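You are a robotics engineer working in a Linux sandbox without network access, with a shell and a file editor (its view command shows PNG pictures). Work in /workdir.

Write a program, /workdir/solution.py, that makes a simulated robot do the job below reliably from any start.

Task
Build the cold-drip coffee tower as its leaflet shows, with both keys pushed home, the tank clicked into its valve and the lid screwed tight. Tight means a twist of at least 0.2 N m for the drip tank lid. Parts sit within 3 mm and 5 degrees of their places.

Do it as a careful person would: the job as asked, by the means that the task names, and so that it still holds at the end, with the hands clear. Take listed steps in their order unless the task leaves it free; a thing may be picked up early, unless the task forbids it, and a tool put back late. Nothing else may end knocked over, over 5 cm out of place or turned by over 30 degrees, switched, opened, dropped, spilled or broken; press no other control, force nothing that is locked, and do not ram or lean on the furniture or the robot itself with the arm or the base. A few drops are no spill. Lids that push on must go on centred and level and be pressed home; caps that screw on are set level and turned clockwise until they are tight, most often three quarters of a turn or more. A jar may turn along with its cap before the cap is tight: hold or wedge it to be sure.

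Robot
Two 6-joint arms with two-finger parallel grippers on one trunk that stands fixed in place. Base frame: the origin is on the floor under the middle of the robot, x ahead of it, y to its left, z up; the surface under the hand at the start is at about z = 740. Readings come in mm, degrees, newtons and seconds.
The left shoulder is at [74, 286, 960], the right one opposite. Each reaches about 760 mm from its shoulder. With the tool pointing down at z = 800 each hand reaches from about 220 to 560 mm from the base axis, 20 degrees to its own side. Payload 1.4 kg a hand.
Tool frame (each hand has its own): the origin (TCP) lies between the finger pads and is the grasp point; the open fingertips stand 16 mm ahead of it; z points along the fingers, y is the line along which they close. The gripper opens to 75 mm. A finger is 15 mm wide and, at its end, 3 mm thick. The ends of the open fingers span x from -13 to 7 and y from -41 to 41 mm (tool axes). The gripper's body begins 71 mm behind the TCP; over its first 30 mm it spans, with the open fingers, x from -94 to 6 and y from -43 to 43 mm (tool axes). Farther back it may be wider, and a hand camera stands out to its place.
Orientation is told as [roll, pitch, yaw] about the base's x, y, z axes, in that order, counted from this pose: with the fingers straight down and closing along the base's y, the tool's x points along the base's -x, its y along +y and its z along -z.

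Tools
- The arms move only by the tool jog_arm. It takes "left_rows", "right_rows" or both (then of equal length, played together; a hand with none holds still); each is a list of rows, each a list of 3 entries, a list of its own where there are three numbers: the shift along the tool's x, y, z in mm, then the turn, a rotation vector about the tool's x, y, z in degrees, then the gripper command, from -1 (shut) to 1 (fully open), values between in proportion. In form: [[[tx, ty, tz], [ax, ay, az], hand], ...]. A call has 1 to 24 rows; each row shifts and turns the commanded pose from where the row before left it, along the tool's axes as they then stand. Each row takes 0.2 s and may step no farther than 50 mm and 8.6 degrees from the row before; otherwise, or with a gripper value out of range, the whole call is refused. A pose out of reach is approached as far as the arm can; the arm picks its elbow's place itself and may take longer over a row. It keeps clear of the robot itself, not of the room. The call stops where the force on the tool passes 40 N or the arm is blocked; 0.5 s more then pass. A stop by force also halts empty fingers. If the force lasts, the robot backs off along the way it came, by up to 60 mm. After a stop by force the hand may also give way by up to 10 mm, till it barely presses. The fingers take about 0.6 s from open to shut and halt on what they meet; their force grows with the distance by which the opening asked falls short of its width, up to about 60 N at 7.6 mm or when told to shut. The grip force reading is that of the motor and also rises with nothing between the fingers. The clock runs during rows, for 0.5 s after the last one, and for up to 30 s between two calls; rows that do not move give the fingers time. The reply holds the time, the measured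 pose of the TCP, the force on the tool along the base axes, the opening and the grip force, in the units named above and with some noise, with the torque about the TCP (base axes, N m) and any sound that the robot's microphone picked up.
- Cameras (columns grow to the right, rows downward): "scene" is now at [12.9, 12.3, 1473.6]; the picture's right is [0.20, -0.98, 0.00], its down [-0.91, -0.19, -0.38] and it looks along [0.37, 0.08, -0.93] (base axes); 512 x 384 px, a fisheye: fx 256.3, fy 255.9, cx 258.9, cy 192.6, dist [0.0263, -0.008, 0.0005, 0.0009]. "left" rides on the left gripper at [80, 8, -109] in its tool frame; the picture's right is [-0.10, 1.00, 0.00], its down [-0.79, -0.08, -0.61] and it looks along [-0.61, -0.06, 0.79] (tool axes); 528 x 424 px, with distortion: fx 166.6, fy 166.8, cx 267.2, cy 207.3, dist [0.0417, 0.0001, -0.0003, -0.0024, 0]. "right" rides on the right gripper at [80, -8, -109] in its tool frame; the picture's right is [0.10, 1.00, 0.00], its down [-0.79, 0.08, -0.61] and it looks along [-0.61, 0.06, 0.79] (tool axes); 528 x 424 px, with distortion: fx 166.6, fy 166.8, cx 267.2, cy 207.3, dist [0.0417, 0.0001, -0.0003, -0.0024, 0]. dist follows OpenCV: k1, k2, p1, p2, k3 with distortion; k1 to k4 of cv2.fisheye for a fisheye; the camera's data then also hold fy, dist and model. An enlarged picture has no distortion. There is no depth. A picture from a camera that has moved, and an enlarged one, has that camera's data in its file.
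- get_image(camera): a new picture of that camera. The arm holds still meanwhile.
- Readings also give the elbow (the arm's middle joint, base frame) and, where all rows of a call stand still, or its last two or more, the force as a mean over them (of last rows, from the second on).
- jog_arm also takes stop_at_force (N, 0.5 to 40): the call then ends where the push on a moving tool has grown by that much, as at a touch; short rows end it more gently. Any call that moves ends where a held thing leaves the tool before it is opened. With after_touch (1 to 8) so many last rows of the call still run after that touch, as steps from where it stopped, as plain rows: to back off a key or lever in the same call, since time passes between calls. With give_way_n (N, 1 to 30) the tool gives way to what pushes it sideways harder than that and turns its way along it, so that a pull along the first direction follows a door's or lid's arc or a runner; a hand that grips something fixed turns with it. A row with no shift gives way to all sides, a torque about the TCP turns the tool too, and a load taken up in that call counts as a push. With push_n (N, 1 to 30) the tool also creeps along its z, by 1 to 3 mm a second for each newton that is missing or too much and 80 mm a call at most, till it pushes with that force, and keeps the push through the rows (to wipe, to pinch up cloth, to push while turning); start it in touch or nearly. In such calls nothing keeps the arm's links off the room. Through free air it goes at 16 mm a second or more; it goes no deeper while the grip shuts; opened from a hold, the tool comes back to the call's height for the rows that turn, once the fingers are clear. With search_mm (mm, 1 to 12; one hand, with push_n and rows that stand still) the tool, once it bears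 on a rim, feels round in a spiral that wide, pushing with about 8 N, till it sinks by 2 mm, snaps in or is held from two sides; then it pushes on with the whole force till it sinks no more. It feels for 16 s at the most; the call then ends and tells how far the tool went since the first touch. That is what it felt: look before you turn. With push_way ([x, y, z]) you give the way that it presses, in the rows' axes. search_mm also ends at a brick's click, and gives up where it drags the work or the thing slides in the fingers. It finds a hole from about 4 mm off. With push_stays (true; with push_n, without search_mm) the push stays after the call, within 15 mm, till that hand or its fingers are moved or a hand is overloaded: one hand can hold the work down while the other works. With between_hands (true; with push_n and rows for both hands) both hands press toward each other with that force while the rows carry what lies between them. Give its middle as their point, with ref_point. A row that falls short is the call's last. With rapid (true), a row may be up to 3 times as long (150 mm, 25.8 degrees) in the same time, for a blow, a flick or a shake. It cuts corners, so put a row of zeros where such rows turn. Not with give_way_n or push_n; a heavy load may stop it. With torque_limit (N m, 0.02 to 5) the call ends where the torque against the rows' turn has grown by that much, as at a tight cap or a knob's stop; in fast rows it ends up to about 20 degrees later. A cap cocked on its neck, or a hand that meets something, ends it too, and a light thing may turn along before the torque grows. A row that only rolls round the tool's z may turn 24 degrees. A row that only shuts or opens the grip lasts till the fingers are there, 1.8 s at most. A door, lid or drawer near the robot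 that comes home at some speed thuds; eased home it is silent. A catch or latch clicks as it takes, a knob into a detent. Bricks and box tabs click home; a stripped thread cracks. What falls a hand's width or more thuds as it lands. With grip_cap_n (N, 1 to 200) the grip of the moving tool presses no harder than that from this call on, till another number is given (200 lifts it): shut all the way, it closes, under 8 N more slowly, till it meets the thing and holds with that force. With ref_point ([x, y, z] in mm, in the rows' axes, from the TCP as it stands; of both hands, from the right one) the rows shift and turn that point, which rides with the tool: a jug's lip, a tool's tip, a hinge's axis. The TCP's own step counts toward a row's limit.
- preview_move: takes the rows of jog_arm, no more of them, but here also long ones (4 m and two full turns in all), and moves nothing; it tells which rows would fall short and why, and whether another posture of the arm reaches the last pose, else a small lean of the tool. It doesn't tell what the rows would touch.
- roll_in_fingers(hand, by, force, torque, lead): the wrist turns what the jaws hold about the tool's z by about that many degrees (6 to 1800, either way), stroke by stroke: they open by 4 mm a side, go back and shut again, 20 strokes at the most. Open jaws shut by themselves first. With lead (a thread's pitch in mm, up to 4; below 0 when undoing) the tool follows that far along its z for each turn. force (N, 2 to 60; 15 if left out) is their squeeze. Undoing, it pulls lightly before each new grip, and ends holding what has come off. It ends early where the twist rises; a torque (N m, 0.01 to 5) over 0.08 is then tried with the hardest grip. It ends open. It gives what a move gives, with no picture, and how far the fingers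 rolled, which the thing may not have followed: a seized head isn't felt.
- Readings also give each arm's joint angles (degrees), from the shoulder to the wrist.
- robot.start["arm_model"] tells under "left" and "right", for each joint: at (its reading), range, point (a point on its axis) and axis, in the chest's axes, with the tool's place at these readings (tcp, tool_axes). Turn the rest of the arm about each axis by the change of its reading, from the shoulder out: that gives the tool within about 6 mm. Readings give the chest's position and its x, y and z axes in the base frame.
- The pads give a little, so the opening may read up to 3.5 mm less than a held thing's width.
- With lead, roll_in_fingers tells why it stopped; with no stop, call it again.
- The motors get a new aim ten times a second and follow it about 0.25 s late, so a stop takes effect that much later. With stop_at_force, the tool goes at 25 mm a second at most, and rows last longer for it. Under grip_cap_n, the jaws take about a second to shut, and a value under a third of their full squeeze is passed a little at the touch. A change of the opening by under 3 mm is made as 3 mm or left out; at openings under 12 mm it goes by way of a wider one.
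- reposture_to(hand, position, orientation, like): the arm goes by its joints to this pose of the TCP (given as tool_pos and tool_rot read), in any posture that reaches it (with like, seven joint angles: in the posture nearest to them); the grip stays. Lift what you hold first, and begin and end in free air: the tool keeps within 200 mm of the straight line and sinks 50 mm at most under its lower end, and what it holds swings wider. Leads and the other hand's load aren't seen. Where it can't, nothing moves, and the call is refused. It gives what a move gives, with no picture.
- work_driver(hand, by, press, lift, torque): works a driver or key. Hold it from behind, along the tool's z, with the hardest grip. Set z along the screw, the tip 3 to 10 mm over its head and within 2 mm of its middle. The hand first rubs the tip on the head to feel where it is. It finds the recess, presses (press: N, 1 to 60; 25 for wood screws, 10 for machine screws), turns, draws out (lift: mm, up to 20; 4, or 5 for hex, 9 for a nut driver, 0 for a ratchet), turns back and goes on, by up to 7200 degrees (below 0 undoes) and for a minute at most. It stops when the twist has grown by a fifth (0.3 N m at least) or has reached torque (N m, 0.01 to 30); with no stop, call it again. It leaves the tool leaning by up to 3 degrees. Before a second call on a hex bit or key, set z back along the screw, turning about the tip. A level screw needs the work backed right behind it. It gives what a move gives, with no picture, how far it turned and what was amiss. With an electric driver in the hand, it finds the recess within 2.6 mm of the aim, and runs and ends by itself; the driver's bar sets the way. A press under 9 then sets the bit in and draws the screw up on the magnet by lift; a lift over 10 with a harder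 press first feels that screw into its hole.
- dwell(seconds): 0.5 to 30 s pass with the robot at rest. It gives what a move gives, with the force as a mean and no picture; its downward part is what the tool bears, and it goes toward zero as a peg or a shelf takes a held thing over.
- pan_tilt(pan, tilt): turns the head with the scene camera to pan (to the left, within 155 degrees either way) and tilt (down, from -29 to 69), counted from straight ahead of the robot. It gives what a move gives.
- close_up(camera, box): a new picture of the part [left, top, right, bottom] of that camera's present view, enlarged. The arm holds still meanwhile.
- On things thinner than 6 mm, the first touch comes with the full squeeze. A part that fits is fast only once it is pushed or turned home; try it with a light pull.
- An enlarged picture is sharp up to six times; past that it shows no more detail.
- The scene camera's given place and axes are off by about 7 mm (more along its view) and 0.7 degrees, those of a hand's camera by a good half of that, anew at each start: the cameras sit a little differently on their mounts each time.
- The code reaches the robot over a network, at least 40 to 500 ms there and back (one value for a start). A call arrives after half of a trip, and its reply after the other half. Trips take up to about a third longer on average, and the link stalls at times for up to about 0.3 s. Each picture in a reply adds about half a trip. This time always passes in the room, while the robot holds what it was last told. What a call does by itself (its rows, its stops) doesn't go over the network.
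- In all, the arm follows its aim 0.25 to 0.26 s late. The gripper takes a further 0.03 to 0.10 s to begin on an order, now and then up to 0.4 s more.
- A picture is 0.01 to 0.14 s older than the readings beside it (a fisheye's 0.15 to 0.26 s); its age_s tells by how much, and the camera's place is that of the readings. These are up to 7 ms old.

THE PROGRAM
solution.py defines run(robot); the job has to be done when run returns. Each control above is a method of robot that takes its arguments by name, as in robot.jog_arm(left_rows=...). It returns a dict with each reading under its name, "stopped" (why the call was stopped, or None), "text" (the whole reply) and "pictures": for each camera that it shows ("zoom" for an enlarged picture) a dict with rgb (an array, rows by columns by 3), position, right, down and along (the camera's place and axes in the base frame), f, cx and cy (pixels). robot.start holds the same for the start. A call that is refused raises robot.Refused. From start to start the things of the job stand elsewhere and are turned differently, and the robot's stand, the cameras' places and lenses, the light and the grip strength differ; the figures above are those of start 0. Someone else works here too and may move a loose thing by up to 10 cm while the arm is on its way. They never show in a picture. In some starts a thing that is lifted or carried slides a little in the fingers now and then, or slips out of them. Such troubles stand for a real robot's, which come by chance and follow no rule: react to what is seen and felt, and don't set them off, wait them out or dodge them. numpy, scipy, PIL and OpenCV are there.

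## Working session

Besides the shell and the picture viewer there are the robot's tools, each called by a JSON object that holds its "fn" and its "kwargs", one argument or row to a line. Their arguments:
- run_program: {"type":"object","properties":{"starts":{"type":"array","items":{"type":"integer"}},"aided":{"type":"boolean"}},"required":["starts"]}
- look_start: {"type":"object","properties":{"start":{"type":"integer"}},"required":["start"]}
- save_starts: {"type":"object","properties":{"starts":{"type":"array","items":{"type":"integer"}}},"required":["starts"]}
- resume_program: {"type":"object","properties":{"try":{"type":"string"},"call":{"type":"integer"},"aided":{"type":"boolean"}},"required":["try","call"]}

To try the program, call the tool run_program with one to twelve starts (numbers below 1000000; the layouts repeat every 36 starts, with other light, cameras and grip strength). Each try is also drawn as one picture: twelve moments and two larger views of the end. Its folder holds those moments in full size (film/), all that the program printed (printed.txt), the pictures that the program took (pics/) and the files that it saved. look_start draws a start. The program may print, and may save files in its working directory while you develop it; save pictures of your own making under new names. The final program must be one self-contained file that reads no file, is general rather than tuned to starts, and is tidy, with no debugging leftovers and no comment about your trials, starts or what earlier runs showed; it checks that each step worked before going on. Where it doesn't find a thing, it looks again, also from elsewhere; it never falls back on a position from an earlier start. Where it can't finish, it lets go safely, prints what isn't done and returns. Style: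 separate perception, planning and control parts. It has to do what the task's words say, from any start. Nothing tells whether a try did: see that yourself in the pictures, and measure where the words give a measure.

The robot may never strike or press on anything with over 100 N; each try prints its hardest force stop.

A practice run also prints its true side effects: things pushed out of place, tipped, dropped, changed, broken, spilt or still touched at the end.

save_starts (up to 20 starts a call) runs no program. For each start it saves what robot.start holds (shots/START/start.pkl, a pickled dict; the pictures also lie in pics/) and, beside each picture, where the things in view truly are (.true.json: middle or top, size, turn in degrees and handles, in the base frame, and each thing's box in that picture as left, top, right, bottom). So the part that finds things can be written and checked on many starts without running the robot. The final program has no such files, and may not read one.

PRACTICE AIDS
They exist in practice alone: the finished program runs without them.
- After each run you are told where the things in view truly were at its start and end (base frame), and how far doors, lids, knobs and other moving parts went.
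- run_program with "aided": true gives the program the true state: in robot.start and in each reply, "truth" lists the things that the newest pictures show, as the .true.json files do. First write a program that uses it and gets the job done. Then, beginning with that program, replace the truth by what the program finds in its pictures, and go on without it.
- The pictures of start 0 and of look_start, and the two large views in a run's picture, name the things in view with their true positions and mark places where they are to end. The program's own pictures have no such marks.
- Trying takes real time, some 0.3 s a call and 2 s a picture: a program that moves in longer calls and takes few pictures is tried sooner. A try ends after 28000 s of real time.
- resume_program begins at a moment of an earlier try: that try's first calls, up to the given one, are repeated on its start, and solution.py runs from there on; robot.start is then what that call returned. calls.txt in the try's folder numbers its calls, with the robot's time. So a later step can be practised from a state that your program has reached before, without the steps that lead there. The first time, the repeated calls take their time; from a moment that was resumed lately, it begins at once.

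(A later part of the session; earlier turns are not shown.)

```bash
cd /workdir && cat src/55_grasps.py
```

```text
# =============================================================================
# Planning: grasps
# =============================================================================

class Grasp:
    """A pose of the tool in a part's axes, the width that it closes on, and how poor a hold it gives."""

    def __init__(self, pose, width, cost=0.0):
        self.pose, self.width, self.cost, self.spare = pose, width, cost, OPEN
        self.hand = np.vstack([at(shape.corners) for at, shape in hand_pieces(1, Pose(), width)])

    def opening(self, spare):
        return min(OPEN, self.width + min(spare, self.spare))


def pinch(centre, closing, approach, width, bite, cost):
    """The grasp that has the point centre between the fingers, so far ahead of the TCP."""
    R = np.c_[np.cross(closing, approach), closing, approach]
    return Grasp(Pose(np.asarray(centre, float) - R[:, 2] * bite, R), width, cost + 0.12 * max(bite, 0))


def tip_pinch(floor, closing, down, lean, width, cost, spare=OPEN):
    """A grasp that leans about its closing axis, with the fingertips just short of the point floor."""
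    grasp = pinch(floor, closing, rot(closing * lean) @ down, width, 0, cost + min(1.0, (lean / 40) ** 2))
    tips = grasp.pose(FINGERS[0].corners[FINGERS[0].corners[:, 2] > 0] * (1, 0, 1))
    deepest = tips[np.argsort(-tips @ down)[:4]].mean(0)
    grasp.spare = spare
    grasp.pose.p += floor - deepest - down * ((tips @ down).max() - deepest @ down + 0.3)
    return grasp


def round_grasps(width, heights, best_tilt=20, cost=0.0):
    tilts = [-45, -30, -15, 0, 15, 30, 45, 54, 62, 70, 80, 90, 105, 120, 135, 150, 180, -150, -135, -105, -90, -75]
    return [pinch(Z * height, Y, ry(-tilt) @ -Z, width, bite, cost + 0.3 * rank + min(2.0, (wrap(tilt - best_tilt) / 70) ** 2))
            for rank, height in enumerate(heights) for tilt in tilts for bite in (0, 5, 9)]


def upright_grasps():
    grasps = []
    for sign, lean, height in itertools.product((1, -1), (0, 15, -15, 30, -30), (70, 100, 138, 155, 175, 200, 225)):
        cost = abs(height - 120) / 60
        grasps.append(tip_pinch(np.array([0, 6, height]), sign * X, Y, lean, 56 if height < 121 else 36, cost + 2))
        if height > 121:
            grasps.append(tip_pinch(np.array([0, 13, height]), sign * X, Y, lean, 36, cost))
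    for sign, lean, height in itertools.product((1, -1), (0, 30, 45, 60), (70, 100, 150, 190)):
        grasps.append(pinch((0, 0, height), sign * Y, ry(lean) @ X, 12, 0, abs(height - 100) / 60))
    return grasps


def shelf_grasps(width):
    grasps = [tip_pinch(X * place, Y, -Z, lean, width, 1 + abs(place) / 35)
              for place in (0, 25, -25, 50, -50, 72, -72) for lean in (0, 15, -15, 30, -30, 42, -42)]
    grasps += [tip_pinch(Z - X * place, Y, -Z, -lean, width, place / 35) for place in (22, 35, 50, 65) for lean in (60, 75, 88)]
    for sign, slant in itertools.product((1, -1), (0, 20, -20, 40, -40)):
        grasps += [pinch((place, 13 - width / 2, 5), sign * Z, rz(slant) @ Y, 10, 0, abs(slant) / 60 + abs(place) / 50)
                   for place in (0, 20, -20)]
        grasps.append(pinch((84, 0, 5), sign * Z, rz(slant) @ -X, 10, 0, 2.5))
    return grasps


def slot_grasps():
    """Grasps of a shelf with one finger in a slot and the other on the end beyond it."""
    return [tip_pinch(np.array([77.2, 0, 1.5]), sign * X, -Z, -lean, 25.5, 5, spare=8)
            for sign in (1, -1) for lean in (15, 30, 42, 52)]


def key_grasps():
    grasps = []
    for sign, lean in itertools.product((1, -1), (-30, -15, 0, 15, 30, 42, 52, 65, 80)):
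        ahead = 4 * sind(lean)
        grasps.append(tip_pinch(np.array([14, -sign * ahead, 9.2]), sign * X, -Z, -lean, 14, 1.5))
        grasps.append(tip_pinch(np.array([14 + sign * ahead, 0, 3]), sign * Y, -Z, -lean, 16, 0))
    for sign, side, lean in itertools.product((1, -1), (1, -1), (0, 30)):
        grasps.append(tip_pinch(np.array([14, 8 * side, 11]), sign * Z, side * Y, -lean, 22, 2))
    return grasps


def usable(kind, grasps):
    """Those grasps in which only the pads meet the part."""
    def clear(grasp):
        pieces = hand_pieces(1, grasp.pose, grasp.width + 6)
        return all(gap_between(*piece, Pose(), SHAPES[kind], 7) > needed for piece, needed in zip(pieces, (6, 0.4, 0.4)))

    return [grasp for grasp in grasps if clear(grasp)] + (slot_grasps() if kind == 'narrow shelf' else [])


GRASPS = {kind: usable(kind, grasps) for kind, grasps in {
    'carafe': round_grasps(58, [38, 45]) + round_grasps(42, [67], cost=1.5),
    'funnel': round_grasps(48, [13.5]), 'chamber': round_grasps(52, [62, 72]),
    'filter': round_grasps(7.8, [68], 45), 'spreader': round_grasps(56, [12.5]), 'valve': round_grasps(32, [37]),
    'tank': round_grasps(58, [40, 55, 70], 90), 'lid': round_grasps(58, [7.5, 9.5], 0), 'upright': upright_grasps(),
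    'wide shelf': shelf_grasps(58), 'narrow shelf': shelf_grasps(44), 'key': key_grasps()}.items()}

# Grasps of the tank and of its lid that leave the hands room to turn the one on the other.
FROM_THE_SIDE = [pinch(Z * height, Y, ry(-tilt) @ -Z, 58, bite, cost) for bite in (0, 5) for height, tilt, cost in (
    (33, 85, 1.5), (33, 90, 0.3), (33, 97, 0.0), (38, 97, 0.3), (33, 105, 0.3), (38, 105, 0.3))]
FROM_THE_TOP = [pinch(Z * 17, Y, -Z, 58, 0, 0.0)]

# The open fingers astride a key's head and its upright, just over the shank, in the axes of the key when it is home.
ASTRIDE = [tip_pinch(np.array([10, -sign * 3 * sind(lean), 11]), sign * X, -Z, -lean, 46, 0, spare=8)
           for sign in (1, -1) for lean in (-15, 0, 15, 30, 42, 52, 60)]


# =============================================================================
# Planning: getting a part into a hand that can use it
# =============================================================================

class Hold:
    """An arm holding a part at some pose; away is the direction in which the open hand comes and goes."""

    def __init__(self, arm, grasp, pose, cost):
        self.arm, self.grasp, self.pose, self.cost = arm, grasp, pose, cost
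        self.tool = pose @ grasp.pose
        self.away, self.opening, self.seat = -self.tool.R[:, 2], grasp.opening(20), None


def tight_cost(gap):
    return max(0.0, 9 - gap) / 3


class Site:
    """A place where a part is taken or set down, and the best hold there for each arm and grasp.

    carry lists the shifts from that place through which the part must be free to go.
    """

    STANDOFF, LEAST_GAP = 55.0, 1.5

    def __init__(self, scene, part, pose, carry=(), spares=(20, 12, 7), seat=None):
        self.part, self.carry, self.spares, self.seat = part, carry, spares, seat
        self.poses = [pose @ turn for turn in symmetries(part.name)]
        moving = scene.carried(part) + [body for arm in scene.arms for body in arm.bodies()]
        self.spaces = {arm: Space(scene, arm, moving, enough=10.0) for arm in scene.arms}
        self.reached, self.checked = {}, {}

    def reachable(self, arm, grasp):
        """The holds that the arm's joints allow, cheapest first."""
        if (arm, grasp) not in self.reached:
            holds = []
            for pose in self.poses:
                tool = pose @ grasp.pose
                if tool.R[2, 2] < 0.35 and tool.p[2] + (grasp.hand @ tool.R[2]).min() > TABLE - 1:
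                    q = arm.solve(tool)
                    if joint_room(q) > 3:
                        holds.append(Hold(arm, grasp, pose, posture_cost(q)))
            self.reached[arm, grasp] = sorted(holds, key=lambda h: h.cost)
        return self.reached[arm, grasp]

    def bound(self, arm, grasp):
        return min((hold.cost for hold in self.reachable(arm, grasp)), default=math.inf)

    def hold(self, arm, grasp):
        """The cheapest hold that is free of everything, or None."""
        if (arm, grasp) not in self.checked:
            best = None
            for hold in self.reachable(arm, grasp):
                if best is not None and best.cost <= hold.cost + 0.2:
                    break
                hold = Hold(arm, grasp, hold.pose, hold.cost)
                if self.check(hold) and (best is None or hold.cost < best.cost):
                    best = hold
            self.checked[arm, grasp] = best
        return self.checked[arm, grasp]

    def check(self, hold):
        """Whether there is room for a hold; settles its opening, its way in and its cost."""
        space, hold.seat = self.spaces[hold.arm], self.seat
        gap = space.gap_along([hold.tool.shifted(shift) for shift in [0 * Z, *self.carry]], hold.grasp.width)
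        if gap < self.LEAST_GAP:
            return False
        options = []
        for rank, spare in enumerate(self.spares):
            opening = hold.grasp.opening(spare)
            for away in (-hold.tool.R[:, 2], unit(Z - hold.tool.R[:, 2]), Z):
                if abs(away @ hold.tool.R[:, 1]) < 0.05 and away @ hold.tool.R[:, 2] < -0.3:
                    way = [hold.tool.shifted(away * self.STANDOFF * share) for share in (0, 1, 0.3, 0.6)]
                    room = min(gap, space.gap_along(way, opening))
                    if room >= self.LEAST_GAP:
                        options.append((tight_cost(room) + 0.7 * rank, opening, away))
                        break
            if options and options[-1][0] < 0.7 * (rank + 1) + tight_cost(gap):
                break
        if options:
            cost, hold.opening, hold.away = min(options, key=lambda o: o[0])
            hold.cost += cost
        return bool(options)


def table_site(scene, part, pose):
    return Site(scene, part, pose, [Z * 15, Z * 35])


def seat_site(scene, part, seat):
    place, back = scene.base.world() @ seat.pose, -scene.base.world().R @ seat.way
    carry = np.linspace(seat.depth + 20 - seat.short, 0, 2 + int(seat.depth / 40), endpoint=False)
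    return Site(scene, part, place.shifted(back * seat.short), [back * d for d in carry], (12, 7, 4), seat)


class Purpose:
    """What a part is fetched for: the sites where it may go, and the arms and grasps that will do."""

    def __init__(self, sites, arms, grasps):
        self.sites, self.arms, self.grasps = sites, arms, grasps

    def accepts(self, grasp):
        """Whether a grasp comes at the part's axis about as one of those does that will do, and at about its height."""
        return any(angle_between(g.pose.R[2], grasp.pose.R[2]) < 12 and abs(g.pose.p[2] - grasp.pose.p[2]) < 10
                   for g in self.grasps)

    def bound(self, arm, grasp):
        return min((site.bound(arm, grasp) for site in self.sites), default=0.0) + grasp.cost

    def hold(self, arm, grasp):
        """The best hold at any of the sites, or None."""
        holds = [site.hold(arm, grasp) for site in self.sites] if self.sites else [Hold(arm, grasp, Pose(), 0.0)]
        return min((h for h in holds if h is not None and arm in self.arms), key=lambda h: h.cost, default=None)

    def ways(self, site=None, enough=1):
        """The cheapest (cost, arm, grasp) that will do, and that can take the part from a site if one is given."""
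        bounds = [(self.bound(arm, grasp), arm, grasp) for arm in self.arms for grasp in self.grasps]
        bounds = [(cost + (site.bound(arm, grasp) if site else 0), arm, grasp)
                  for cost, arm, grasp in bounds if cost < math.inf]
        found = []
        for bound, arm, grasp in sorted(bounds, key=lambda b: b[0]):
            if bound == math.inf or len(found) >= enough and bound > found[enough - 1][0] - 0.2:
                break
            first = site.hold(arm, grasp) if site else Hold(arm, grasp, Pose(), 0.0)
            last = first and self.hold(arm, grasp)
            if last:
                found = sorted(found + [(first.cost + last.cost + grasp.cost, arm, grasp)], key=lambda f: f[0])
        return found[:enough]


class Meeting:
    """Finds where one arm can hold a part out for the other hand to work on.

    The holder's tool may take any of the given poses, each of which comes with a cost.
    """

    def __init__(self, scene, part, holder, poses):
        self.scene, self.part, self.holder, self.guest = scene, part, holder, scene.other(holder)
        self.moving = scene.carried(part) + [body for arm in scene.arms for body in arm.bodies()]
        self.offers = []
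        for cost, tool in poses:
            q = holder.solve(tool)
            if joint_room(q) > 8 and q[1] > -15:
                self.offers.append((cost + posture_cost(q) + (tool.p[2] - 820) / 120, q, tool))

    def hands_gap(self, grasp, spare, poses, opening):
        """The gap between the holder's hand, opened by spare, and the guest's at these poses (in the part's axes)."""
        gap = 10.0
        for pose, own in itertools.product(poses, hand_pieces(self.holder.side, grasp.pose, grasp.opening(spare))):
            for piece in hand_pieces(self.guest.side, pose, opening) if gap > 0 else ():
                gap = gap_between(*own, *piece, gap)
        return gap

    def arrange(self, grasp, poses, opening):
        """The best (cost, holder's angles) at which the guest can go through these poses, or None."""
        options, in_tool = [], grasp.pose.inv()
        for cost, q, tool in self.offers:
            pose = tool @ in_tool
            for step in poses:
                angles = self.guest.solve(pose @ step) if cost < math.inf else None
                cost = cost + posture_cost(angles) / len(poses) if joint_room(angles) > 5 else math.inf
            if cost < math.inf:
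                options.append((cost, q, pose))
        alone = Space(self.scene, self.holder, self.moving, enough=21.0)
        load = [(in_tool @ self.part.world().inv() @ p.world(), p.shape) for p in self.scene.carried(self.part)]
        for cost, q, pose in sorted(options, key=lambda o: o[0])[:60]:
            leaving = [backed(pose @ grasp.pose, Site.STANDOFF)]
            if alone.gap(q, grasp.width, load) > 20 and alone.gap_along(leaving, grasp.opening(12)) > 12:
                beside = Space(self.scene, self.guest, self.moving, arm_pieces(self.holder, q, 0)[3:], 16.0)
                if beside.gap_along([pose @ step for step in poses], opening) > 15:
                    return cost, q
        return None


def offering_poses(arm):
    """(cost, pose of the tool) at random, in which a hand can offer something to the other."""
    draws = np.random.default_rng(1).uniform((-180, -110, -110, 300, -200, 820), (180, 5, 50, 520, 200, 1020), (2500, 6))
    return [(0.0, Pose(place, tool_axes(0, pitch, yaw * arm.side) @ rz(roll))) for roll, pitch, yaw, *place in draws]


class Planner:
    """Plans how a part gets into a hand that can use it: straight off the table, by a handover or by a stopover.

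    Holders, below, are lists of (cost, arm, grasp).
    """

    def __init__(self, scene, part, purpose):
        self.scene, self.part, self.purpose = scene, part, purpose
        self.changes = (self.handover, self.stopover)[::1 if COLOURS[part.name] == 'wood' else -1]

    def pick(self):
        """The best hold with which to take the part off the table."""
        if not self.purpose.ways():
            raise Trouble('no hand can bring the %s to its place' % self.part.name)
        site = table_site(self.scene, self.part, self.part.world())
        for _, arm, grasp in self.purpose.ways(site):
            return site.hold(arm, grasp)
        return self.any_pick(site)

    def any_pick(self, site=None):
        """A hold with which to take the part off the table on its way to a better one."""
        site = site or table_site(self.scene, self.part, self.part.world())
        holders = Purpose([], [a for a in self.scene.arms if a.held is None], GRASPS[self.part.name]).ways(site, 30)
        if not holders:
            raise Trouble('the %s is out of reach' % self.part.name)
        for change in self.changes:
            found = change(holders)
            if found:
                return site.hold(*found[0][1:])
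        return site.hold(*holders[0][1:])

    def handover(self, holders):
        """The holder, its angles for the handover and the taker's grasp, or None."""
        options = []
        for taker in self.purpose.arms:
            givers = [holder for holder in holders if holder[1] is not taker]
            if taker.held is not None or not givers:
                continue
            meeting = Meeting(self.scene, self.part, givers[0][1], offering_poses(givers[0][1]))
            for cost, _, wanted in Purpose(self.purpose.sites, [taker], self.purpose.grasps).ways(enough=12):
                for turn in symmetries(self.part.name)[::3 if self.part.shape.round else 1]:
                    take = Grasp(turn @ wanted.pose, wanted.width, wanted.cost)
                    options += [(cost + giver[0], meeting, giver, take) for giver in givers]
        best, tried = None, 0
        for cost, meeting, giver, take in sorted(options, key=lambda o: o[0])[:1500]:
            if tried > 40 or best and (tried > 12 or cost + 3 > best[0]):
                break
            grasp, opening = giver[2], take.opening(20)
            poses = [backed(take.pose, distance) for distance in (0, Site.STANDOFF, 25)]
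            leaving = [grasp.pose @ backed(grasp.pose, d).inv() @ take.pose for d in (25, Site.STANDOFF)]
            gap = meeting.hands_gap(grasp, 12, poses + leaving, opening)
            if gap > 5:
                tried += 1
                found = meeting.arrange(grasp, poses[:2], opening)
                if found and (best is None or cost + tight_cost(gap) + found[0] < best[0]):
                    best = (cost + tight_cost(gap) + found[0], giver, found[1], take)
        return best and best[1:]

    def stopover(self, holders, onward=True):
        """The holder and its hold for setting the part down where it can be taken for its purpose, or None."""
        ways = self.purpose.ways(enough=16) if onward else []
        best, tried = None, 0
        for cost, pose in self.bare_places()[:150]:
            if tried > (6 if best else 25):
                break
            site = table_site(self.scene, self.part, pose)
            hopes = [[h for h in group if site.reachable(*h[1:])] for group in (ways, holders)]
            if hopes[1] and (hopes[0] or not onward):
                tried += 1
                take = next((h for h in hopes[0] if site.hold(*h[1:])), None)
                put = next((h for h in hopes[1] if site.hold(*h[1:])), None) if take or not onward else None
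                if put:
                    cost += sum(h[0] + site.hold(*h[1:]).cost for h in (take, put) if h)
                    if best is None or cost < best[0]:
                        best = (cost, put, site.hold(*put[1:]))
        return best and best[1:]

    def bare_places(self):
        """(cost, pose) for the part on bare table before the robot, the roomier first."""
        part = self.part
        others = [(p.world(), p.shape) for p in self.scene.parts if p not in self.scene.carried(part)]
        rest, places = RESTS[part.name][0], []
        turns = [0] if part.shape.round and rest is STANDING else range(0, 360 if part.name in ('key', 'tank') else 180, 45)
        for x, y, yaw in itertools.product(range(230, 560, 30), range(-270, 271, 30), turns):
            pose = resting(part.shape, rz(yaw) @ rest, x, y)
            points = pose(part.shape.cloud[::4])
            room = self.scene.clutter.free_table(points)
            for at, shape in others:
                if room > 15 and norm(at(shape.middle) - points.mean(0)) < shape.radius + part.shape.radius + 60:
                    room = min(room, shape.distance(at.local(points)).min())
            if room > 15:
                places.append((max(0.0, 60 - room) / 15 + math.hypot(x - 330, y) / 150, pose))
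        return sorted(places, key=lambda p: p[0])


def shut_in(scene, steps):
    """The loose parts that no hand could take once the tower stands as high as it will when their turn comes."""
    loose, found = {part: part.pose for part in scene.loose()}, []
    waiting = list(loose)
    for seats in steps:
        parts = [part for part in waiting if part.name == seats[0].kind]
        for part in parts + [part for part in waiting if part.name == 'lid' and seats[0].kind == 'tank']:
            if not Purpose([], scene.arms, GRASPS[part.name]).ways(table_site(scene, part, part.pose)):
                found.append(part)
        for part, seat in zip(parts, [seat for seat in seats if seat.part is None]):
            part.pose = scene.base.world() @ seat.pose
    for part, pose in loose.items():
        part.pose = pose
    return found


def screwing_place(scene, tank, grasp):
    """Where the hands can meet to screw the lid on.

    It gives the angles of the arm that holds the tank, the pose of the other hand on the lid at the start of a stroke
    (in the tank's axes), and the angle of a stroke.
    """
    own, options = Grasp(tank.pose.inv(), 58), []
    draws = np.random.default_rng(3).uniform((-180, 0, -180, 230, -330, 790), (180, 45, 180, 520, 330, 960), (12000, 6))
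    meeting = Meeting(scene, tank, scene.holder(tank), [
        (2 * (lean / 30) ** 2, Pose(place, rz(toward) @ ry(lean) @ rz(spin)) @ own.pose) for toward, lean, spin, *place in draws])
    ring = [lid_seat().pose @ Pose(R=rz(-angle)) @ grasp.pose for angle in range(0, 360, 20)]
    gaps = [meeting.hands_gap(own, 0, [pose], OPEN) for pose in ring]
    for count in (6, 4):
        for first in range(0, len(ring), 2):
            stroke = np.arange(first, first + count) % len(ring)
            gap = min(gaps[k] for k in stroke)
            poses = [ring[k] for k in stroke[[0, count // 2, -1]]] + [backed(ring[first], Site.STANDOFF)]
            found = gap > 3 and meeting.arrange(own, poses, OPEN)
            if found:
                options.append((found[0] + tight_cost(gap) - count / 2, found[1], ring[first], 20.0 * (count - 1)))
    if not options:
        raise Trouble('the hands cannot meet to screw the lid on')
    return min(options, key=lambda o: o[0])[1:]
```

```bash
cd /workdir && cat src/60_driver.py src/70_hands.py
```

```text
# =============================================================================
# Control: moving the arms
# =============================================================================

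NONE = np.zeros(3)


class Driver:
    """Moves the arms, and keeps the scene's arms up to date with the readings.

    An arm's aim is the joint angles that its motors are told. The joints are springs, so the aim must lie beyond
    the wanted angles by the strain of whatever the hand carries or presses with.
    """

    FRICTION = 0.17

    def __init__(self, robot, scene):
        self.robot, self.scene, self.clicks = robot, scene, 0
        self.note(robot.start)
        self.aim = {arm: arm.q for arm in scene.arms}
        self.asked = {arm: OPEN for arm in scene.arms}

    def note(self, reply):
        self.reply = reply
        self.clicks += 'click' in reply['text']
        for arm in self.scene.arms:
            arm.note(Pose(reply[arm.name + '_tool_pos'], tool_axes(*reply[arm.name + '_tool_rot'])),
                     reply[arm.name + '_opening'])

    def play(self, aims, **options):
        """Runs each arm through its list of aims, one a row; says whether they got to the end."""
        arms = list(aims)

        def steps(before, after):
            return [arm.forward(a).step_to(arm.forward(b)) for arm, a, b in zip(arms, before, after)]

        way = [np.array([self.aim[arm] for arm in arms])]
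        for aim in np.stack([aims[arm] for arm in arms], axis=1):
            last = way[-1]
            count = math.ceil(max(max(norm(s[:3]) / 46, norm(s[3:]) / 8.1, 1) for s in steps(last, aim)))
            way += [last + (aim - last) * (k + 1) / count for k in range(count)]
        for part in np.array_split(np.arange(1, len(way)), math.ceil((len(way) - 1) / 24)):
            rows = {arm.name + '_rows': [[s[:3].tolist(), s[3:].tolist(), 2 * self.asked[arm] / OPEN - 1] for s in own]
                    for arm, own in zip(arms, zip(*[steps(way[k - 1], way[k]) for k in part]))}
            self.note(self.robot.jog_arm(**rows, **options))
            stopped = self.reply['stopped'] or 'out of reach' in self.reply['text']
            self.aim.update(zip(arms, [arm.q for arm in arms] if stopped else way[part[-1]]))
            if stopped:
                return False
        return True

    def burden(self, arm, q):
        """The strain that it takes to carry what the hand holds."""
        return sum((arm.strain(q, Z * WEIGHTS[part.name], arm.tool.pose.local(part.world()(part.shape.middle)))
                    for part in self.scene.carried(arm.grip)), np.zeros(6))

    @staticmethod
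    def angles(arm, pose):
        q = arm.solve(pose)
        if joint_room(q) < 0:
            raise Trouble('a pose is out of reach')
        return q

    def aim_for(self, arm, pose, force=NONE, point=NONE, torque=NONE):
        """The aim that keeps the tool at a pose while it presses with a force at a point of it."""
        q = self.angles(arm, pose)
        return q + self.burden(arm, q) + arm.strain(q, force, point, torque)

    def travel(self, arm, goal, opening=None):
        """Goes round everything to these joint angles."""
        arm.untrim()
        widest = arm.opening if opening is None else max(opening, arm.opening)
        if opening is not None:
            self.asked[arm] = opening
        router = Router(self.scene, arm, widest)
        steps = router.steps(router.route(arm.q, goal))
        if not self.play({arm: [q + self.burden(arm, q) for q in steps + [goal] * 2]}):
            raise Trouble('the %s arm was stopped on its way' % arm.name)

    def travel_to(self, arm, pose, opening=None):
        arm.untrim()
        self.travel(arm, self.angles(arm, pose), opening)

    def park(self, arm):
        """Takes an arm out of the way and out of the head camera's view."""
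        q = arm.inverse(Pose((170, 560 * arm.side, 980), tool_axes(0, 0, 60 * arm.side)))
        if np.abs(q - arm.q).max() > 4:
            self.travel(arm, q, None if arm.held else OPEN)

    def line(self, arm, start, goal, pace):
        """The angles along a straight way between two poses, by so many mm a row."""
        step = start.step_to(goal)
        count = math.ceil(max(norm(step[:3]) / pace, 3 * norm(step[3:]) / pace, 1))
        return [self.angles(arm, start.toward(goal, (k + 1) / count)) for k in range(count)]

    def glide(self, arm, *poses, pace=8.0):
        """Goes straight from pose to pose."""
        way = [arm.q]
        for start, goal in zip((arm.tool.pose,) + poses, poses):
            way += self.line(arm, start, goal, pace)
        aims = [q + self.burden(arm, q) + self.FRICTION * np.clip((q - last) / 0.1, -1, 1) for last, q in zip(way, way[1:])]
        return self.play({arm: aims + aims[-1:] * 2})

    def lean(self, aims, rows=3, **options):
        """Changes the aims of these arms smoothly."""
        return self.play({arm: np.linspace(self.aim[arm], aim, rows + 1)[1:] for arm, aim in aims.items()}, **options)

    def relax(self, *arms, carrying=True):
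        """Stops pressing, and stops carrying too if something else has taken the weight."""
        self.lean({arm: arm.q + carrying * self.burden(arm, arm.q) for arm in arms}, 2)

    def settle(self, arm, pose, point=NONE, within=0.5, loose=None, rounds=7):
        """Works against the joints' friction till a point of the tool is where it is in a pose; tells what is left.

        Along the direction loose, three times as much is let pass. The wrist sticks and jumps, so it is left alone
        if it can be.
        """
        goal = self.angles(arm, pose)
        for turn in range(rounds + 1):
            miss = pose(point) - arm.tool.pose(point)
            left = norm(miss if loose is None else miss - loose * (loose @ miss) * 2 / 3)
            wrist = np.where(np.abs(goal - arm.q) > 0.7, 0.6 * (goal - arm.q), 0.0) * (0, 0, 0, turn < 2, turn < 2, turn < 2)
            if turn == rounds or left < within and not wrist.any():
                return left
            slopes = np.array([arm.place(arm.q + d)(point) - arm.place(arm.q)(point) for d in 0.1 * np.eye(6)]).T / 0.1
            change = np.r_[np.linalg.lstsq(slopes[:, :3], 0.7 * miss - slopes @ wrist, rcond=0.05)[0], 0, 0, 0]
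            self.play({arm: [self.aim[arm] + np.clip(change + wrist, -1.5, 1.5)]})

    def open(self, arm, opening):
        self.asked[arm] = opening
        self.play({arm: [self.aim[arm]] * 2})

    def shut(self, arm, force):
        self.asked[arm] = 0.0
        self.play({arm: [self.aim[arm]] * 5}, grip_cap_n=force)


# =============================================================================
# Control: handling parts
# =============================================================================

SQUEEZE = {'wood': 60, 'glass': 45, 'black': 35, 'steel': 30, 'red': 30, 'pale': 40, 'brass': 30}


class Hands:
    """Takes parts, passes them on and sets them down."""

    def __init__(self, scene, eyes, driver):
        self.scene, self.eyes, self.driver = scene, eyes, driver

    @staticmethod
    def grasp_of(arm):
        """The grasp that a hand truly has."""
        return Grasp(arm.held.pose.inv(), arm.opening + 1.2)

    def fetch(self, part, purpose):
        """Gets a part into a hand that can use it, and gives the hold for its purpose."""
        for _ in range(6):
            planner = Planner(self.scene, part, purpose)
            arm = self.scene.holder(part)
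            if arm is None:
                self.pick(part, planner.pick())
                continue
            grasp = self.grasp_of(arm)
            hold = purpose.hold(arm, grasp) if purpose.accepts(grasp) else None
            if hold:
                return hold
            self.change_hold(part, planner, [(0.0, arm, grasp)])
        raise Trouble('the %s could not be got hold of rightly' % part.name)

    def bring_near(self, part, purpose):
        """Moves a part across the table till a hand can take it straight from there for its purpose."""
        for _ in range(3):
            arm = self.scene.holder(part)
            if arm is None and purpose.ways(table_site(self.scene, part, part.world())):
                return
            self.shift(part, purpose)
        raise Trouble('the %s could not be brought within reach' % part.name)

    def shift(self, part, purpose):
        """Moves a part to a bare place before the robot, and if it can be, to one that suits its purpose."""
        planner = Planner(self.scene, part, purpose)
        if self.scene.holder(part) is None:
            planner.changes = [planner.stopover]
            self.pick(part, planner.any_pick())
        arm = self.scene.holder(part)
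        holders = [(0.0, arm, self.grasp_of(arm))]
        found = planner.stopover(holders) or planner.stopover(holders, onward=False)
        if not found:
            raise Trouble('there is no room to set the %s down' % part.name)
        self.set_down(part, found[1])

    def change_hold(self, part, planner, holders):
        for change in planner.changes:
            found = change(holders)
            if found and change == planner.handover:
                return self.hand_over(part, holders[0][1], *found[1:])
            if found:
                return self.set_down(part, found[1])
        return self.shift(part, planner.purpose)

    def pick(self, part, hold):
        arm, driver = hold.arm, self.driver
        driver.park(self.scene.other(arm))
        part.put(hold.pose)
        driver.travel_to(arm, hold.tool.shifted(hold.away * Site.STANDOFF), hold.opening)
        if not self.eyes.sight(arm, part):
            raise Trouble('the %s is not where it was' % part.name)
        self.close_in(arm, part, hold.grasp, hold.away)
        driver.glide(arm, arm.tool.pose.shifted(Z * 35), pace=7.0)
        self.confirm(arm)

    def close_in(self, arm, part, grasp, away):
        """Brings an open hand that is before a part into a grasp, and shuts it."""
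        driver, tool = self.driver, part.world() @ grasp.pose
        driver.glide(arm, tool.shifted(away * 35), tool, pace=8.0)
        driver.settle(arm, tool, Z * 10, within=1.3, rounds=5)
        driver.shut(arm, SQUEEZE[COLOURS[part.name]])
        if not -4.5 < arm.opening - grasp.width < 2:
            driver.open(arm, grasp.opening(12))
            driver.glide(arm, tool.shifted(away * Site.STANDOFF))
            raise Trouble('the fingers missed the %s' % part.name)
        off = arm.tool.pose.local(tool.p) * (1, 0, 1)
        arm.held, part.parent, part.pose = part, arm.grip, Pose(off) @ grasp.pose.inv()

    def forget_if_empty(self, arm):
        """Notes a part as lost if the fingers that held it have shut."""
        if arm.held and arm.opening < 3:
            part, arm.held = arm.held, None
            part.attach(None)
            self.scene.lost.append(part)
            return part
        return None

    def check_held(self, arm):
        part = self.forget_if_empty(arm)
        if part:
            raise Trouble('the %s slipped out' % part.name)

    def confirm(self, arm):
        """Makes sure that a hand still has its part, and finds how it lies in the fingers."""
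        self.check_held(arm)
        if self.eyes.check_grip(arm) < 0.5:
            self.eyes.check_grip(arm, loosely=3.0)

    def let_go(self, arm, opening, away, parent=None):
        part, arm.held = arm.held, None
        part.attach(parent)
        self.driver.open(arm, opening)
        self.driver.glide(arm, arm.tool.pose.shifted(away * Site.STANDOFF), pace=8.0)

    def set_down(self, part, hold):
        arm, driver = hold.arm, self.driver
        driver.travel_to(arm, hold.tool.shifted(Z * 35))
        self.confirm(arm)
        tool = hold.pose @ part.pose.inv()
        driver.glide(arm, tool.shifted(Z * 4), pace=6.0)
        driver.lean({arm: driver.aim_for(arm, tool.shifted(-Z), -2.5 * Z)}, 5)
        driver.relax(arm, carrying=False)
        self.let_go(arm, hold.opening, hold.away)
        self.eyes.lay_down(part, RESTS[part.name][0], 0.0)

    def hand_over(self, part, giver, angles, take):
        taker, driver = self.scene.other(giver), self.driver
        driver.park(taker)
        driver.travel(giver, angles)
        self.confirm(giver)
        driver.travel_to(taker, backed(part.world() @ take.pose, Site.STANDOFF), take.opening(20))
        self.eyes.gauge(giver, [], part.world()(take.pose.p), 75, taker)
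        opening = self.grasp_of(giver).opening(12)
        self.close_in(taker, part, take, -(part.world() @ take.pose).R[:, 2])
        giver.held = None
        driver.open(giver, opening)
        driver.glide(giver, backed(giver.tool.pose, Site.STANDOFF))
        self.confirm(taker)
        driver.park(giver)

    def squeeze_home(self, seat):
        """Shuts a hand on a key's head and its upright, so that the tower feels nothing of the push."""
        key, driver, base = seat.part, self.driver, self.scene.base
        purpose = Purpose([Site(self.scene, key, base.world() @ seat.pose)], self.scene.arms, ASTRIDE)
        ways = purpose.ways()
        if not ways:
            raise Trouble('no hand reaches the key')
        hold = purpose.hold(*ways[0][1:])
        arm, hosts = hold.arm, [part for part in self.scene.carried(base) if part.name in seat.hosts]
        driver.park(self.scene.other(arm))
        driver.travel_to(arm, hold.tool.shifted(hold.away * 40), hold.opening)
        self.eyes.inspect([arm], key, hosts, hold.pose.p, 60)
        driver.glide(arm, hold.tool, pace=6.0)
        driver.settle(arm, hold.tool, Z * 10, within=0.8)
        driver.shut(arm, 45)
        squeezed = arm.opening
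        driver.open(arm, hold.opening)
        driver.glide(arm, hold.tool.shifted(hold.away * Site.STANDOFF))
        log('squeezed', squeezed)
        if not 20 < squeezed < 26.5:
            raise Trouble('the key is not home')
        key.pose, seat.fast = seat.pose, True
```

```bash
cd /workdir && cat src/75_fitter.py src/80_job.py
```

```text
# =============================================================================
# Control: putting parts into their seats
# =============================================================================

class Fitting:
    """One part on its way into its seat on a root, which is the base or the tank.

    The part's distance from its seat is called its offset.
    """

    FORCE = 2.0
    NOSE = NONE

    def __init__(self, job, hold, root):
        self.scene, self.eyes, self.driver, self.hands = job.scene, job.eyes, job.driver, job.hands
        self.hold, self.arm, self.seat, self.part, self.root = hold, hold.arm, hold.seat, hold.arm.held, root
        self.place = (root.world().inv() @ hold.pose).shifted(self.seat.way * self.seat.short)
        self.hosts = [part for part in self.scene.carried(root) if part.name in self.seat.hosts]
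        self.radius = 100 if 'shelf' in self.part.name else 55
        self.helper = None

    def way(self):
        return self.root.world().R @ self.seat.way

    def pose_at(self, offset):
        return self.root.world() @ self.place.shifted(-self.seat.way * offset)

    def tool_at(self, offset):
        return self.pose_at(offset) @ self.part.pose.inv()

    def miss(self):
        """From the part's nose to where that is in the seat."""
        return self.pose_at(0)(self.NOSE) - self.part.world()(self.NOSE)

    def offset(self):
        return float(self.way() @ self.miss())

    def aside(self):
        return self.miss() - self.way() * self.offset()

    def aims(self, pose, force):
        """The aims that keep the part at a pose while its nose presses with a force."""
        return {self.arm: self.driver.aim_for(self.arm, pose @ self.part.pose.inv(), force, self.part.pose(self.NOSE))}

    def play(self, aims):
        self.driver.play({arm: [aim[arm] for aim in aims] for arm in aims[0]})

    def watch_with(self, arm, extra):
        """Brings an arm's camera to where it sees the seat from another side than the other does, if it can."""
        other = self.scene.other(arm)
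        rim = self.pose_at(self.seat.rims[-1] + 3)(self.NOSE)
        points = rim + self.part.shape.half[:2].max() * np.array([X, -X, Y, -Y]) * 0.5
        angles = lookout(self.scene, arm, points, [other.tool.pose(other.lens)], extra)
        if angles is not None:
            self.driver.travel(arm, angles, OPEN)
        return angles is not None

    def call_helper(self):
        other = self.scene.other(self.arm)
        way = [self.tool_at(self.seat.depth * share) for share in (0, 0.5)]
        way.append(way[0].shifted(self.hold.away * Site.STANDOFF))
        extra = [piece for q in map(self.arm.solve, way) if q is not None for piece in arm_pieces(self.arm, q, OPEN)]
        if other.held is None and self.watch_with(other, extra):
            self.helper = other

    def gauge(self, rim):
        self.hands.check_held(self.arm)
        return self.eyes.gauge(self.arm, self.hosts, self.pose_at(rim + 8)(self.NOSE), self.radius, self.helper)

    def hover(self, rim):
        """Lines the part up just before a rim."""
        self.driver.glide(self.arm, self.tool_at(rim + 5), pace=4.0)
        self.gauge(rim)
        self.driver.settle(self.arm, self.tool_at(rim + 3), self.part.pose(self.NOSE), 0.7, self.way())

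    def advance(self, offset, force):
        """Presses on toward an offset for as long as the part moves; says whether it got there."""
        for _ in range(12):
            before = self.offset()
            self.driver.lean(self.aims(self.pose_at(max(before - 2.5, offset - 1)), self.way() * force))
            self.hands.check_held(self.arm)
            if self.offset() < offset + 1 or self.offset() > before - 0.7:
                break
        return self.offset() < offset + 1

    def stir(self, size, force):
        """Presses, and meanwhile circles the nose and twists the part to and fro."""
        pose, across, aims = self.pose_at(self.offset() - 1), turn_onto(Z, self.way()), []
        for k in range(1, 17):
            swell, out = math.sin(math.pi * k / 16) ** 0.5, across @ rz(45 * k) @ X
            turned = pose.turned(rot(self.way() * swell * sind(100 * k)), pose(self.NOSE))
            aims.append(self.aims(turned.shifted(out * size * swell), (self.way() + 0.4 * out * swell) * force))
        self.play(aims)

    def work_in(self, offset, force):
        """Presses toward an offset, and stirs where the part sticks; says whether it got there."""
        for size in (0.0, 1.5, 3.0):
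            if size:
                self.stir(size, force)
            if self.advance(offset, force):
                return True
        return False

    def past(self, rim):
        """The offset at which the part has surely passed a rim."""
        return rim - min(5.5, 0.6 * rim)

    def enter(self, rim):
        for _ in range(3):
            self.hover(rim)
            if self.work_in(self.past(rim), self.FORCE):
                return
            self.driver.glide(self.arm, self.tool_at(rim + 8), pace=4.0)
            self.gauge(rim)
        raise Trouble('the %s does not go in' % self.part.name)

    def present(self):
        if norm(self.aside()) < 8 and -5 < self.offset() < self.seat.depth + 20:
            self.driver.glide(self.arm, self.tool_at(self.seat.depth + 20), pace=4.0)
        else:
            self.driver.travel_to(self.arm, self.tool_at(self.seat.depth + 20))
        self.hands.confirm(self.arm)
        self.call_helper()
        if self.gauge(self.seat.depth)[1] < 0.35:
            raise Trouble('the place for the %s is not as it was' % self.part.name)

    def go_home(self):
        short = self.seat.short
        if self.offset() > short + 5:
            self.driver.glide(self.arm, self.tool_at(short + (0 if short else 2)), pace=4.0)
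        if not short:
            self.advance(-3, 3.0)
        if self.offset() > short + 2.5 and not self.work_in(short + 1.5, 1.5 * self.FORCE):
            raise Trouble('the %s does not go all the way in' % self.part.name)

    def release(self):
        self.driver.relax(self.arm, carrying=bool(self.seat.short))
        self.hands.let_go(self.arm, self.hold.opening, self.hold.away, self.root)
        self.part.pose, self.seat.part = self.place, self.part

    def inspect(self):
        arms = [self.arm] + ([self.helper] if self.helper else [])
        return self.eyes.inspect(arms, self.part, self.hosts, self.pose_at(8)(self.NOSE), self.radius + 10)

    def sits(self):
        return norm(self.miss()) < 4 and angle_between(self.part.pose.R[:, 2], self.place.R[:, 2]) < 6

    def verify(self):
        """Looks whether the part sits rightly; if it doesn't, it counts as loose again."""
        support = self.inspect()
        if support < 0.45 or not self.sits():
            self.part.pose = self.place
            self.watch_with(self.arm, [])
            support = self.inspect()
        if support < 0.3 or not self.sits():
            self.part.attach(None)
            self.seat.part = None
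            self.scene.lost += [self.part] * (support < 0.3)
            raise Trouble('the %s does not sit in its place' % self.part.name)
        self.part.pose = self.place

    def run(self):
        self.present()
        try:
            for rim in self.seat.rims:
                self.enter(rim)
            self.go_home()
        except Trouble:
            if self.arm.held:
                self.driver.glide(self.arm, self.tool_at(self.seat.depth + 20), pace=4.0)
            raise
        self.release()
        self.verify()


class KeyFitting(Fitting):
    """A key is slid most of the way in, gently, since the tower is light; then it is squeezed home."""

    FORCE = 1.0
    NOSE = np.array([-21.0, 0.0, 4.0])

    def past(self, rim):
        return self.seat.short + 2

    def go_home(self):
        self.driver.glide(self.arm, self.tool_at(self.seat.short), pace=3.0)

    def verify(self):
        self.part.pose = self.place.shifted(-self.seat.way * self.seat.short)
        self.inspect()


class TankFitting(Fitting):
    """The tank is pressed ever harder till it clicks into the valve."""

    def go_home(self):
        clicks = self.driver.clicks
        self.advance(-3, 3.0)
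        for force in (7, 11, 15, 19, 24, 29):
            if self.driver.clicks > clicks:
                return
            self.driver.lean(self.aims(self.pose_at(0), self.way() * force), 4)
        if self.driver.clicks == clicks:
            raise Trouble('the tank does not click into the valve')

    def release(self):
        self.driver.lean(self.aims(self.pose_at(0), self.way()), 5)
        super().release()


class LidFitting(Fitting):
    """The lid is set on the tank, which the other hand holds against it, and screwed tight stroke by stroke."""

    TIGHT, GRIP, STEP = 0.45, 22, 10.0

    def __init__(self, job, hold, root, stroke):
        super().__init__(job, hold, root)
        self.helper, self.stroke = self.scene.holder(root), stroke
        self.stance = self.helper.q

    def aims(self, pose, force):
        aim = self.stance + self.driver.burden(self.helper, self.stance)
        against = self.helper.strain(self.stance, -force, self.helper.tool.pose.local(pose.p))
        steady = self.helper.place(self.stance) @ self.helper.tool.pose.inv() @ pose
        return {**super().aims(steady, force), self.helper: aim + against}

    def twist(self):
        """The torque with which the wrist turns the lid clockwise."""
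        return float(-self.arm.side * (self.driver.aim[self.arm] - self.arm.q)[5] * STIFFNESS[5])

    def swing(self, angles, offset, force):
        """Turns the hand clockwise round the tank's axis through these angles, counted from the start of a stroke."""
        self.play([self.aims(self.pose_at(offset) @ Pose(R=rz(-angle)), self.way() * force) for angle in angles])

    def screw(self, force):
        """Makes one stroke, or the part of it till the lid is tight; tells its angle."""
        angle, offset = 0.0, self.offset()
        while angle < self.stroke and self.twist() < self.TIGHT:
            step = self.STEP if self.twist() < 0.2 else 2.5
            self.swing(angle + step * np.array([0.5, 1.0]), offset, force)
            self.hands.check_held(self.arm)
            angle += step
            log('angle %.0f twist %.2f' % (angle, self.twist()), fitting_state(self), self.driver.reply[self.arm.name + '_torque'], self.driver.reply[self.helper.name + '_torque'], self.arm.opening, self.helper.opening)
        return angle

    def go_home(self):
        self.advance(-3, 3.0)
        self.driver.shut(self.arm, self.GRIP)
        turned = 0.0
        while turned < 1080:
            angle, offset = self.screw(1.0 if turned else 3.0), self.offset()
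            turned += angle
            if self.twist() >= self.TIGHT:
                return
            self.driver.relax(self.arm, self.helper)
            self.driver.open(self.arm, OPEN)
            self.swing([*np.linspace(angle, 0, 16), 0, 0], offset, 0.0)
            self.driver.shut(self.arm, self.GRIP)
        raise Trouble('the lid does not get tight')

    def release(self):
        self.driver.relax(self.arm, self.helper)
        self.hands.let_go(self.arm, OPEN, -self.way(), self.root)
        self.part.pose, self.seat.part = self.place.shifted(-2.5 * Z), self.part

    def verify(self):
        self.inspect()
        log('lid', self.part.pose.p, rotvec(self.part.pose.R))


# =============================================================================
# The job
# =============================================================================

class Job:
    ATTEMPTS = 4

    def __init__(self, robot):
        self.scene = Scene()
        self.driver = Driver(robot, self.scene)
        self.eyes = Eyes(robot, self.scene)
        self.hands = Hands(self.scene, self.eyes, self.driver)
        self.seats, self.lid_seat, self.tank_arm = tower_seats(), lid_seat(), None
        self.refusal = robot.Refused

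    def steps(self):
        """What is to be done, as (name, method, arguments)."""
        steps = [('finding the parts', self.survey, ()), ('calibrating the arms', self.calibrate, ())]
        for seats in self.seats:
            kind = seats[0].kind
            if kind == 'upright':
                steps.append(('fetching what the tower would shut in', self.bring_forward, ()))
            if kind == 'tank':
                steps.append(('screwing the lid on', self.close_tank, ()))
            for _ in seats:
                steps.append(('seating the ' + kind, self.install, (seats,)))
                if kind == 'key':
                    steps.append(('pushing the key home', self.push_home, (seats,)))
        return steps + [('clearing the hands', self.park, ())]

    def attempt(self, name, step, arguments):
        """Does a step, again if need be; says whether it worked."""
        for turn in range(self.ATTEMPTS):
            try:
                if turn:
                    self.recover()
                step(*arguments)
                return True
            except (Trouble, self.refusal) as trouble:
                print('%s: %s' % (name, trouble))
        return False

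    def give_up(self, index):
        for arm in self.scene.arms:
            try:
                if arm.held:
                    self.hands.shift(arm.held, Purpose([], [], []))
                self.driver.park(arm)
            except (Trouble, self.refusal) as trouble:
                print('clearing up: %s' % trouble)
        print('Not done: %s.' % '; '.join(name for name, _, _ in self.steps()[index:]))

    def park(self):
        for arm in self.scene.arms:
            self.driver.park(arm)

    def recover(self):
        """Takes stock after a mishap."""
        for arm in self.scene.arms:
            self.hands.forget_if_empty(arm)
        self.park()
        if self.scene.parts:
            self.find_again()

    def find_again(self):
        self.eyes.review()
        if self.scene.lost:
            raise Trouble('the %s is not to be seen' % self.scene.lost[0].name)

    def get_ready(self):
        """Makes sure, with the arms out of the way, that everything is where it is believed to be."""
        self.park()
        if not self.eyes.all_in_place():
            self.find_again()

    def survey(self):
        self.park()
        self.eyes.face_table()
        if not self.eyes.discover():
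            raise Trouble('not all parts are to be seen')

    def calibrate(self):
        for arm in self.scene.arms:
            for angles in calibration_tour(self.scene, arm, 7) if len(self.eyes.sightings[arm]) < 5 else ():
                self.driver.travel(arm, angles)
                self.eyes.sight_base(arm)
            self.driver.park(arm)
            if len(self.eyes.sightings[arm]) < 5:
                raise Trouble('the %s hand does not see the base' % arm.name)

    def part(self, kind):
        """The part of a kind that is next to be used."""
        held = [arm.held for arm in self.scene.arms if arm.held and arm.held.name == kind]
        return (held or self.scene.loose(kind))[-1]

    def purpose(self, part, arms=None):
        seats = [seat for seats in self.seats for seat in seats if seat.kind == part.name and seat.part is None]
        grasps = {'tank': FROM_THE_SIDE, 'lid': FROM_THE_TOP}.get(part.name, GRASPS[part.name])
        return Purpose([seat_site(self.scene, part, seat) for seat in seats], arms or self.scene.arms, grasps)

    def bring_forward(self):
        for part in [arm.held for arm in self.scene.arms if arm.held] + shut_in(self.scene, self.seats):
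            self.get_ready()
            self.hands.shift(part, self.purpose(part))

    def install(self, seats):
        kind = seats[0].kind
        if self.scene.holder(self.part(kind)) is None:
            self.get_ready()
        part = self.part(kind)
        hold = self.hands.fetch(part, self.purpose(part))
        {'key': KeyFitting, 'tank': TankFitting}.get(kind, Fitting)(self, hold, self.scene.base).run()

    def push_home(self, seats):
        for seat in seats:
            if seat.part and not seat.fast:
                self.hands.squeeze_home(seat)

    def close_tank(self):
        scene, hands, tank, lid = self.scene, self.hands, self.part('tank'), self.part('lid')
        self.get_ready()
        if scene.holder(tank) is None:
            purpose = self.purpose(tank)
            ways = purpose.ways(table_site(scene, tank, tank.world())) or purpose.ways()
            if not ways:
                raise Trouble('no hand can bring the tank to its place')
            self.tank_arm = ways[0][1]
            hands.bring_near(lid, self.purpose(lid, [scene.other(self.tank_arm)]))
        holder, guest = self.tank_arm, scene.other(self.tank_arm)
        hands.fetch(tank, self.purpose(tank, [holder]))
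        hands.fetch(lid, self.purpose(lid, [guest]))
        self.driver.park(guest)
        grasp = hands.grasp_of(guest)
        angles, first, stroke = screwing_place(scene, tank, grasp)
        self.driver.travel(holder, angles)
        hands.confirm(holder)
        hold = Hold(guest, grasp, tank.world() @ first @ lid.pose, 0.0)
        hold.seat = self.lid_seat
        LidFitting(self, hold, tank, stroke).run()
        self.driver.park(guest)


def run(robot):
    job = Job(robot)
    for index, step in enumerate(job.steps()):
        if not job.attempt(*step):
            return job.give_up(index)
    print('The tower is built.')
```

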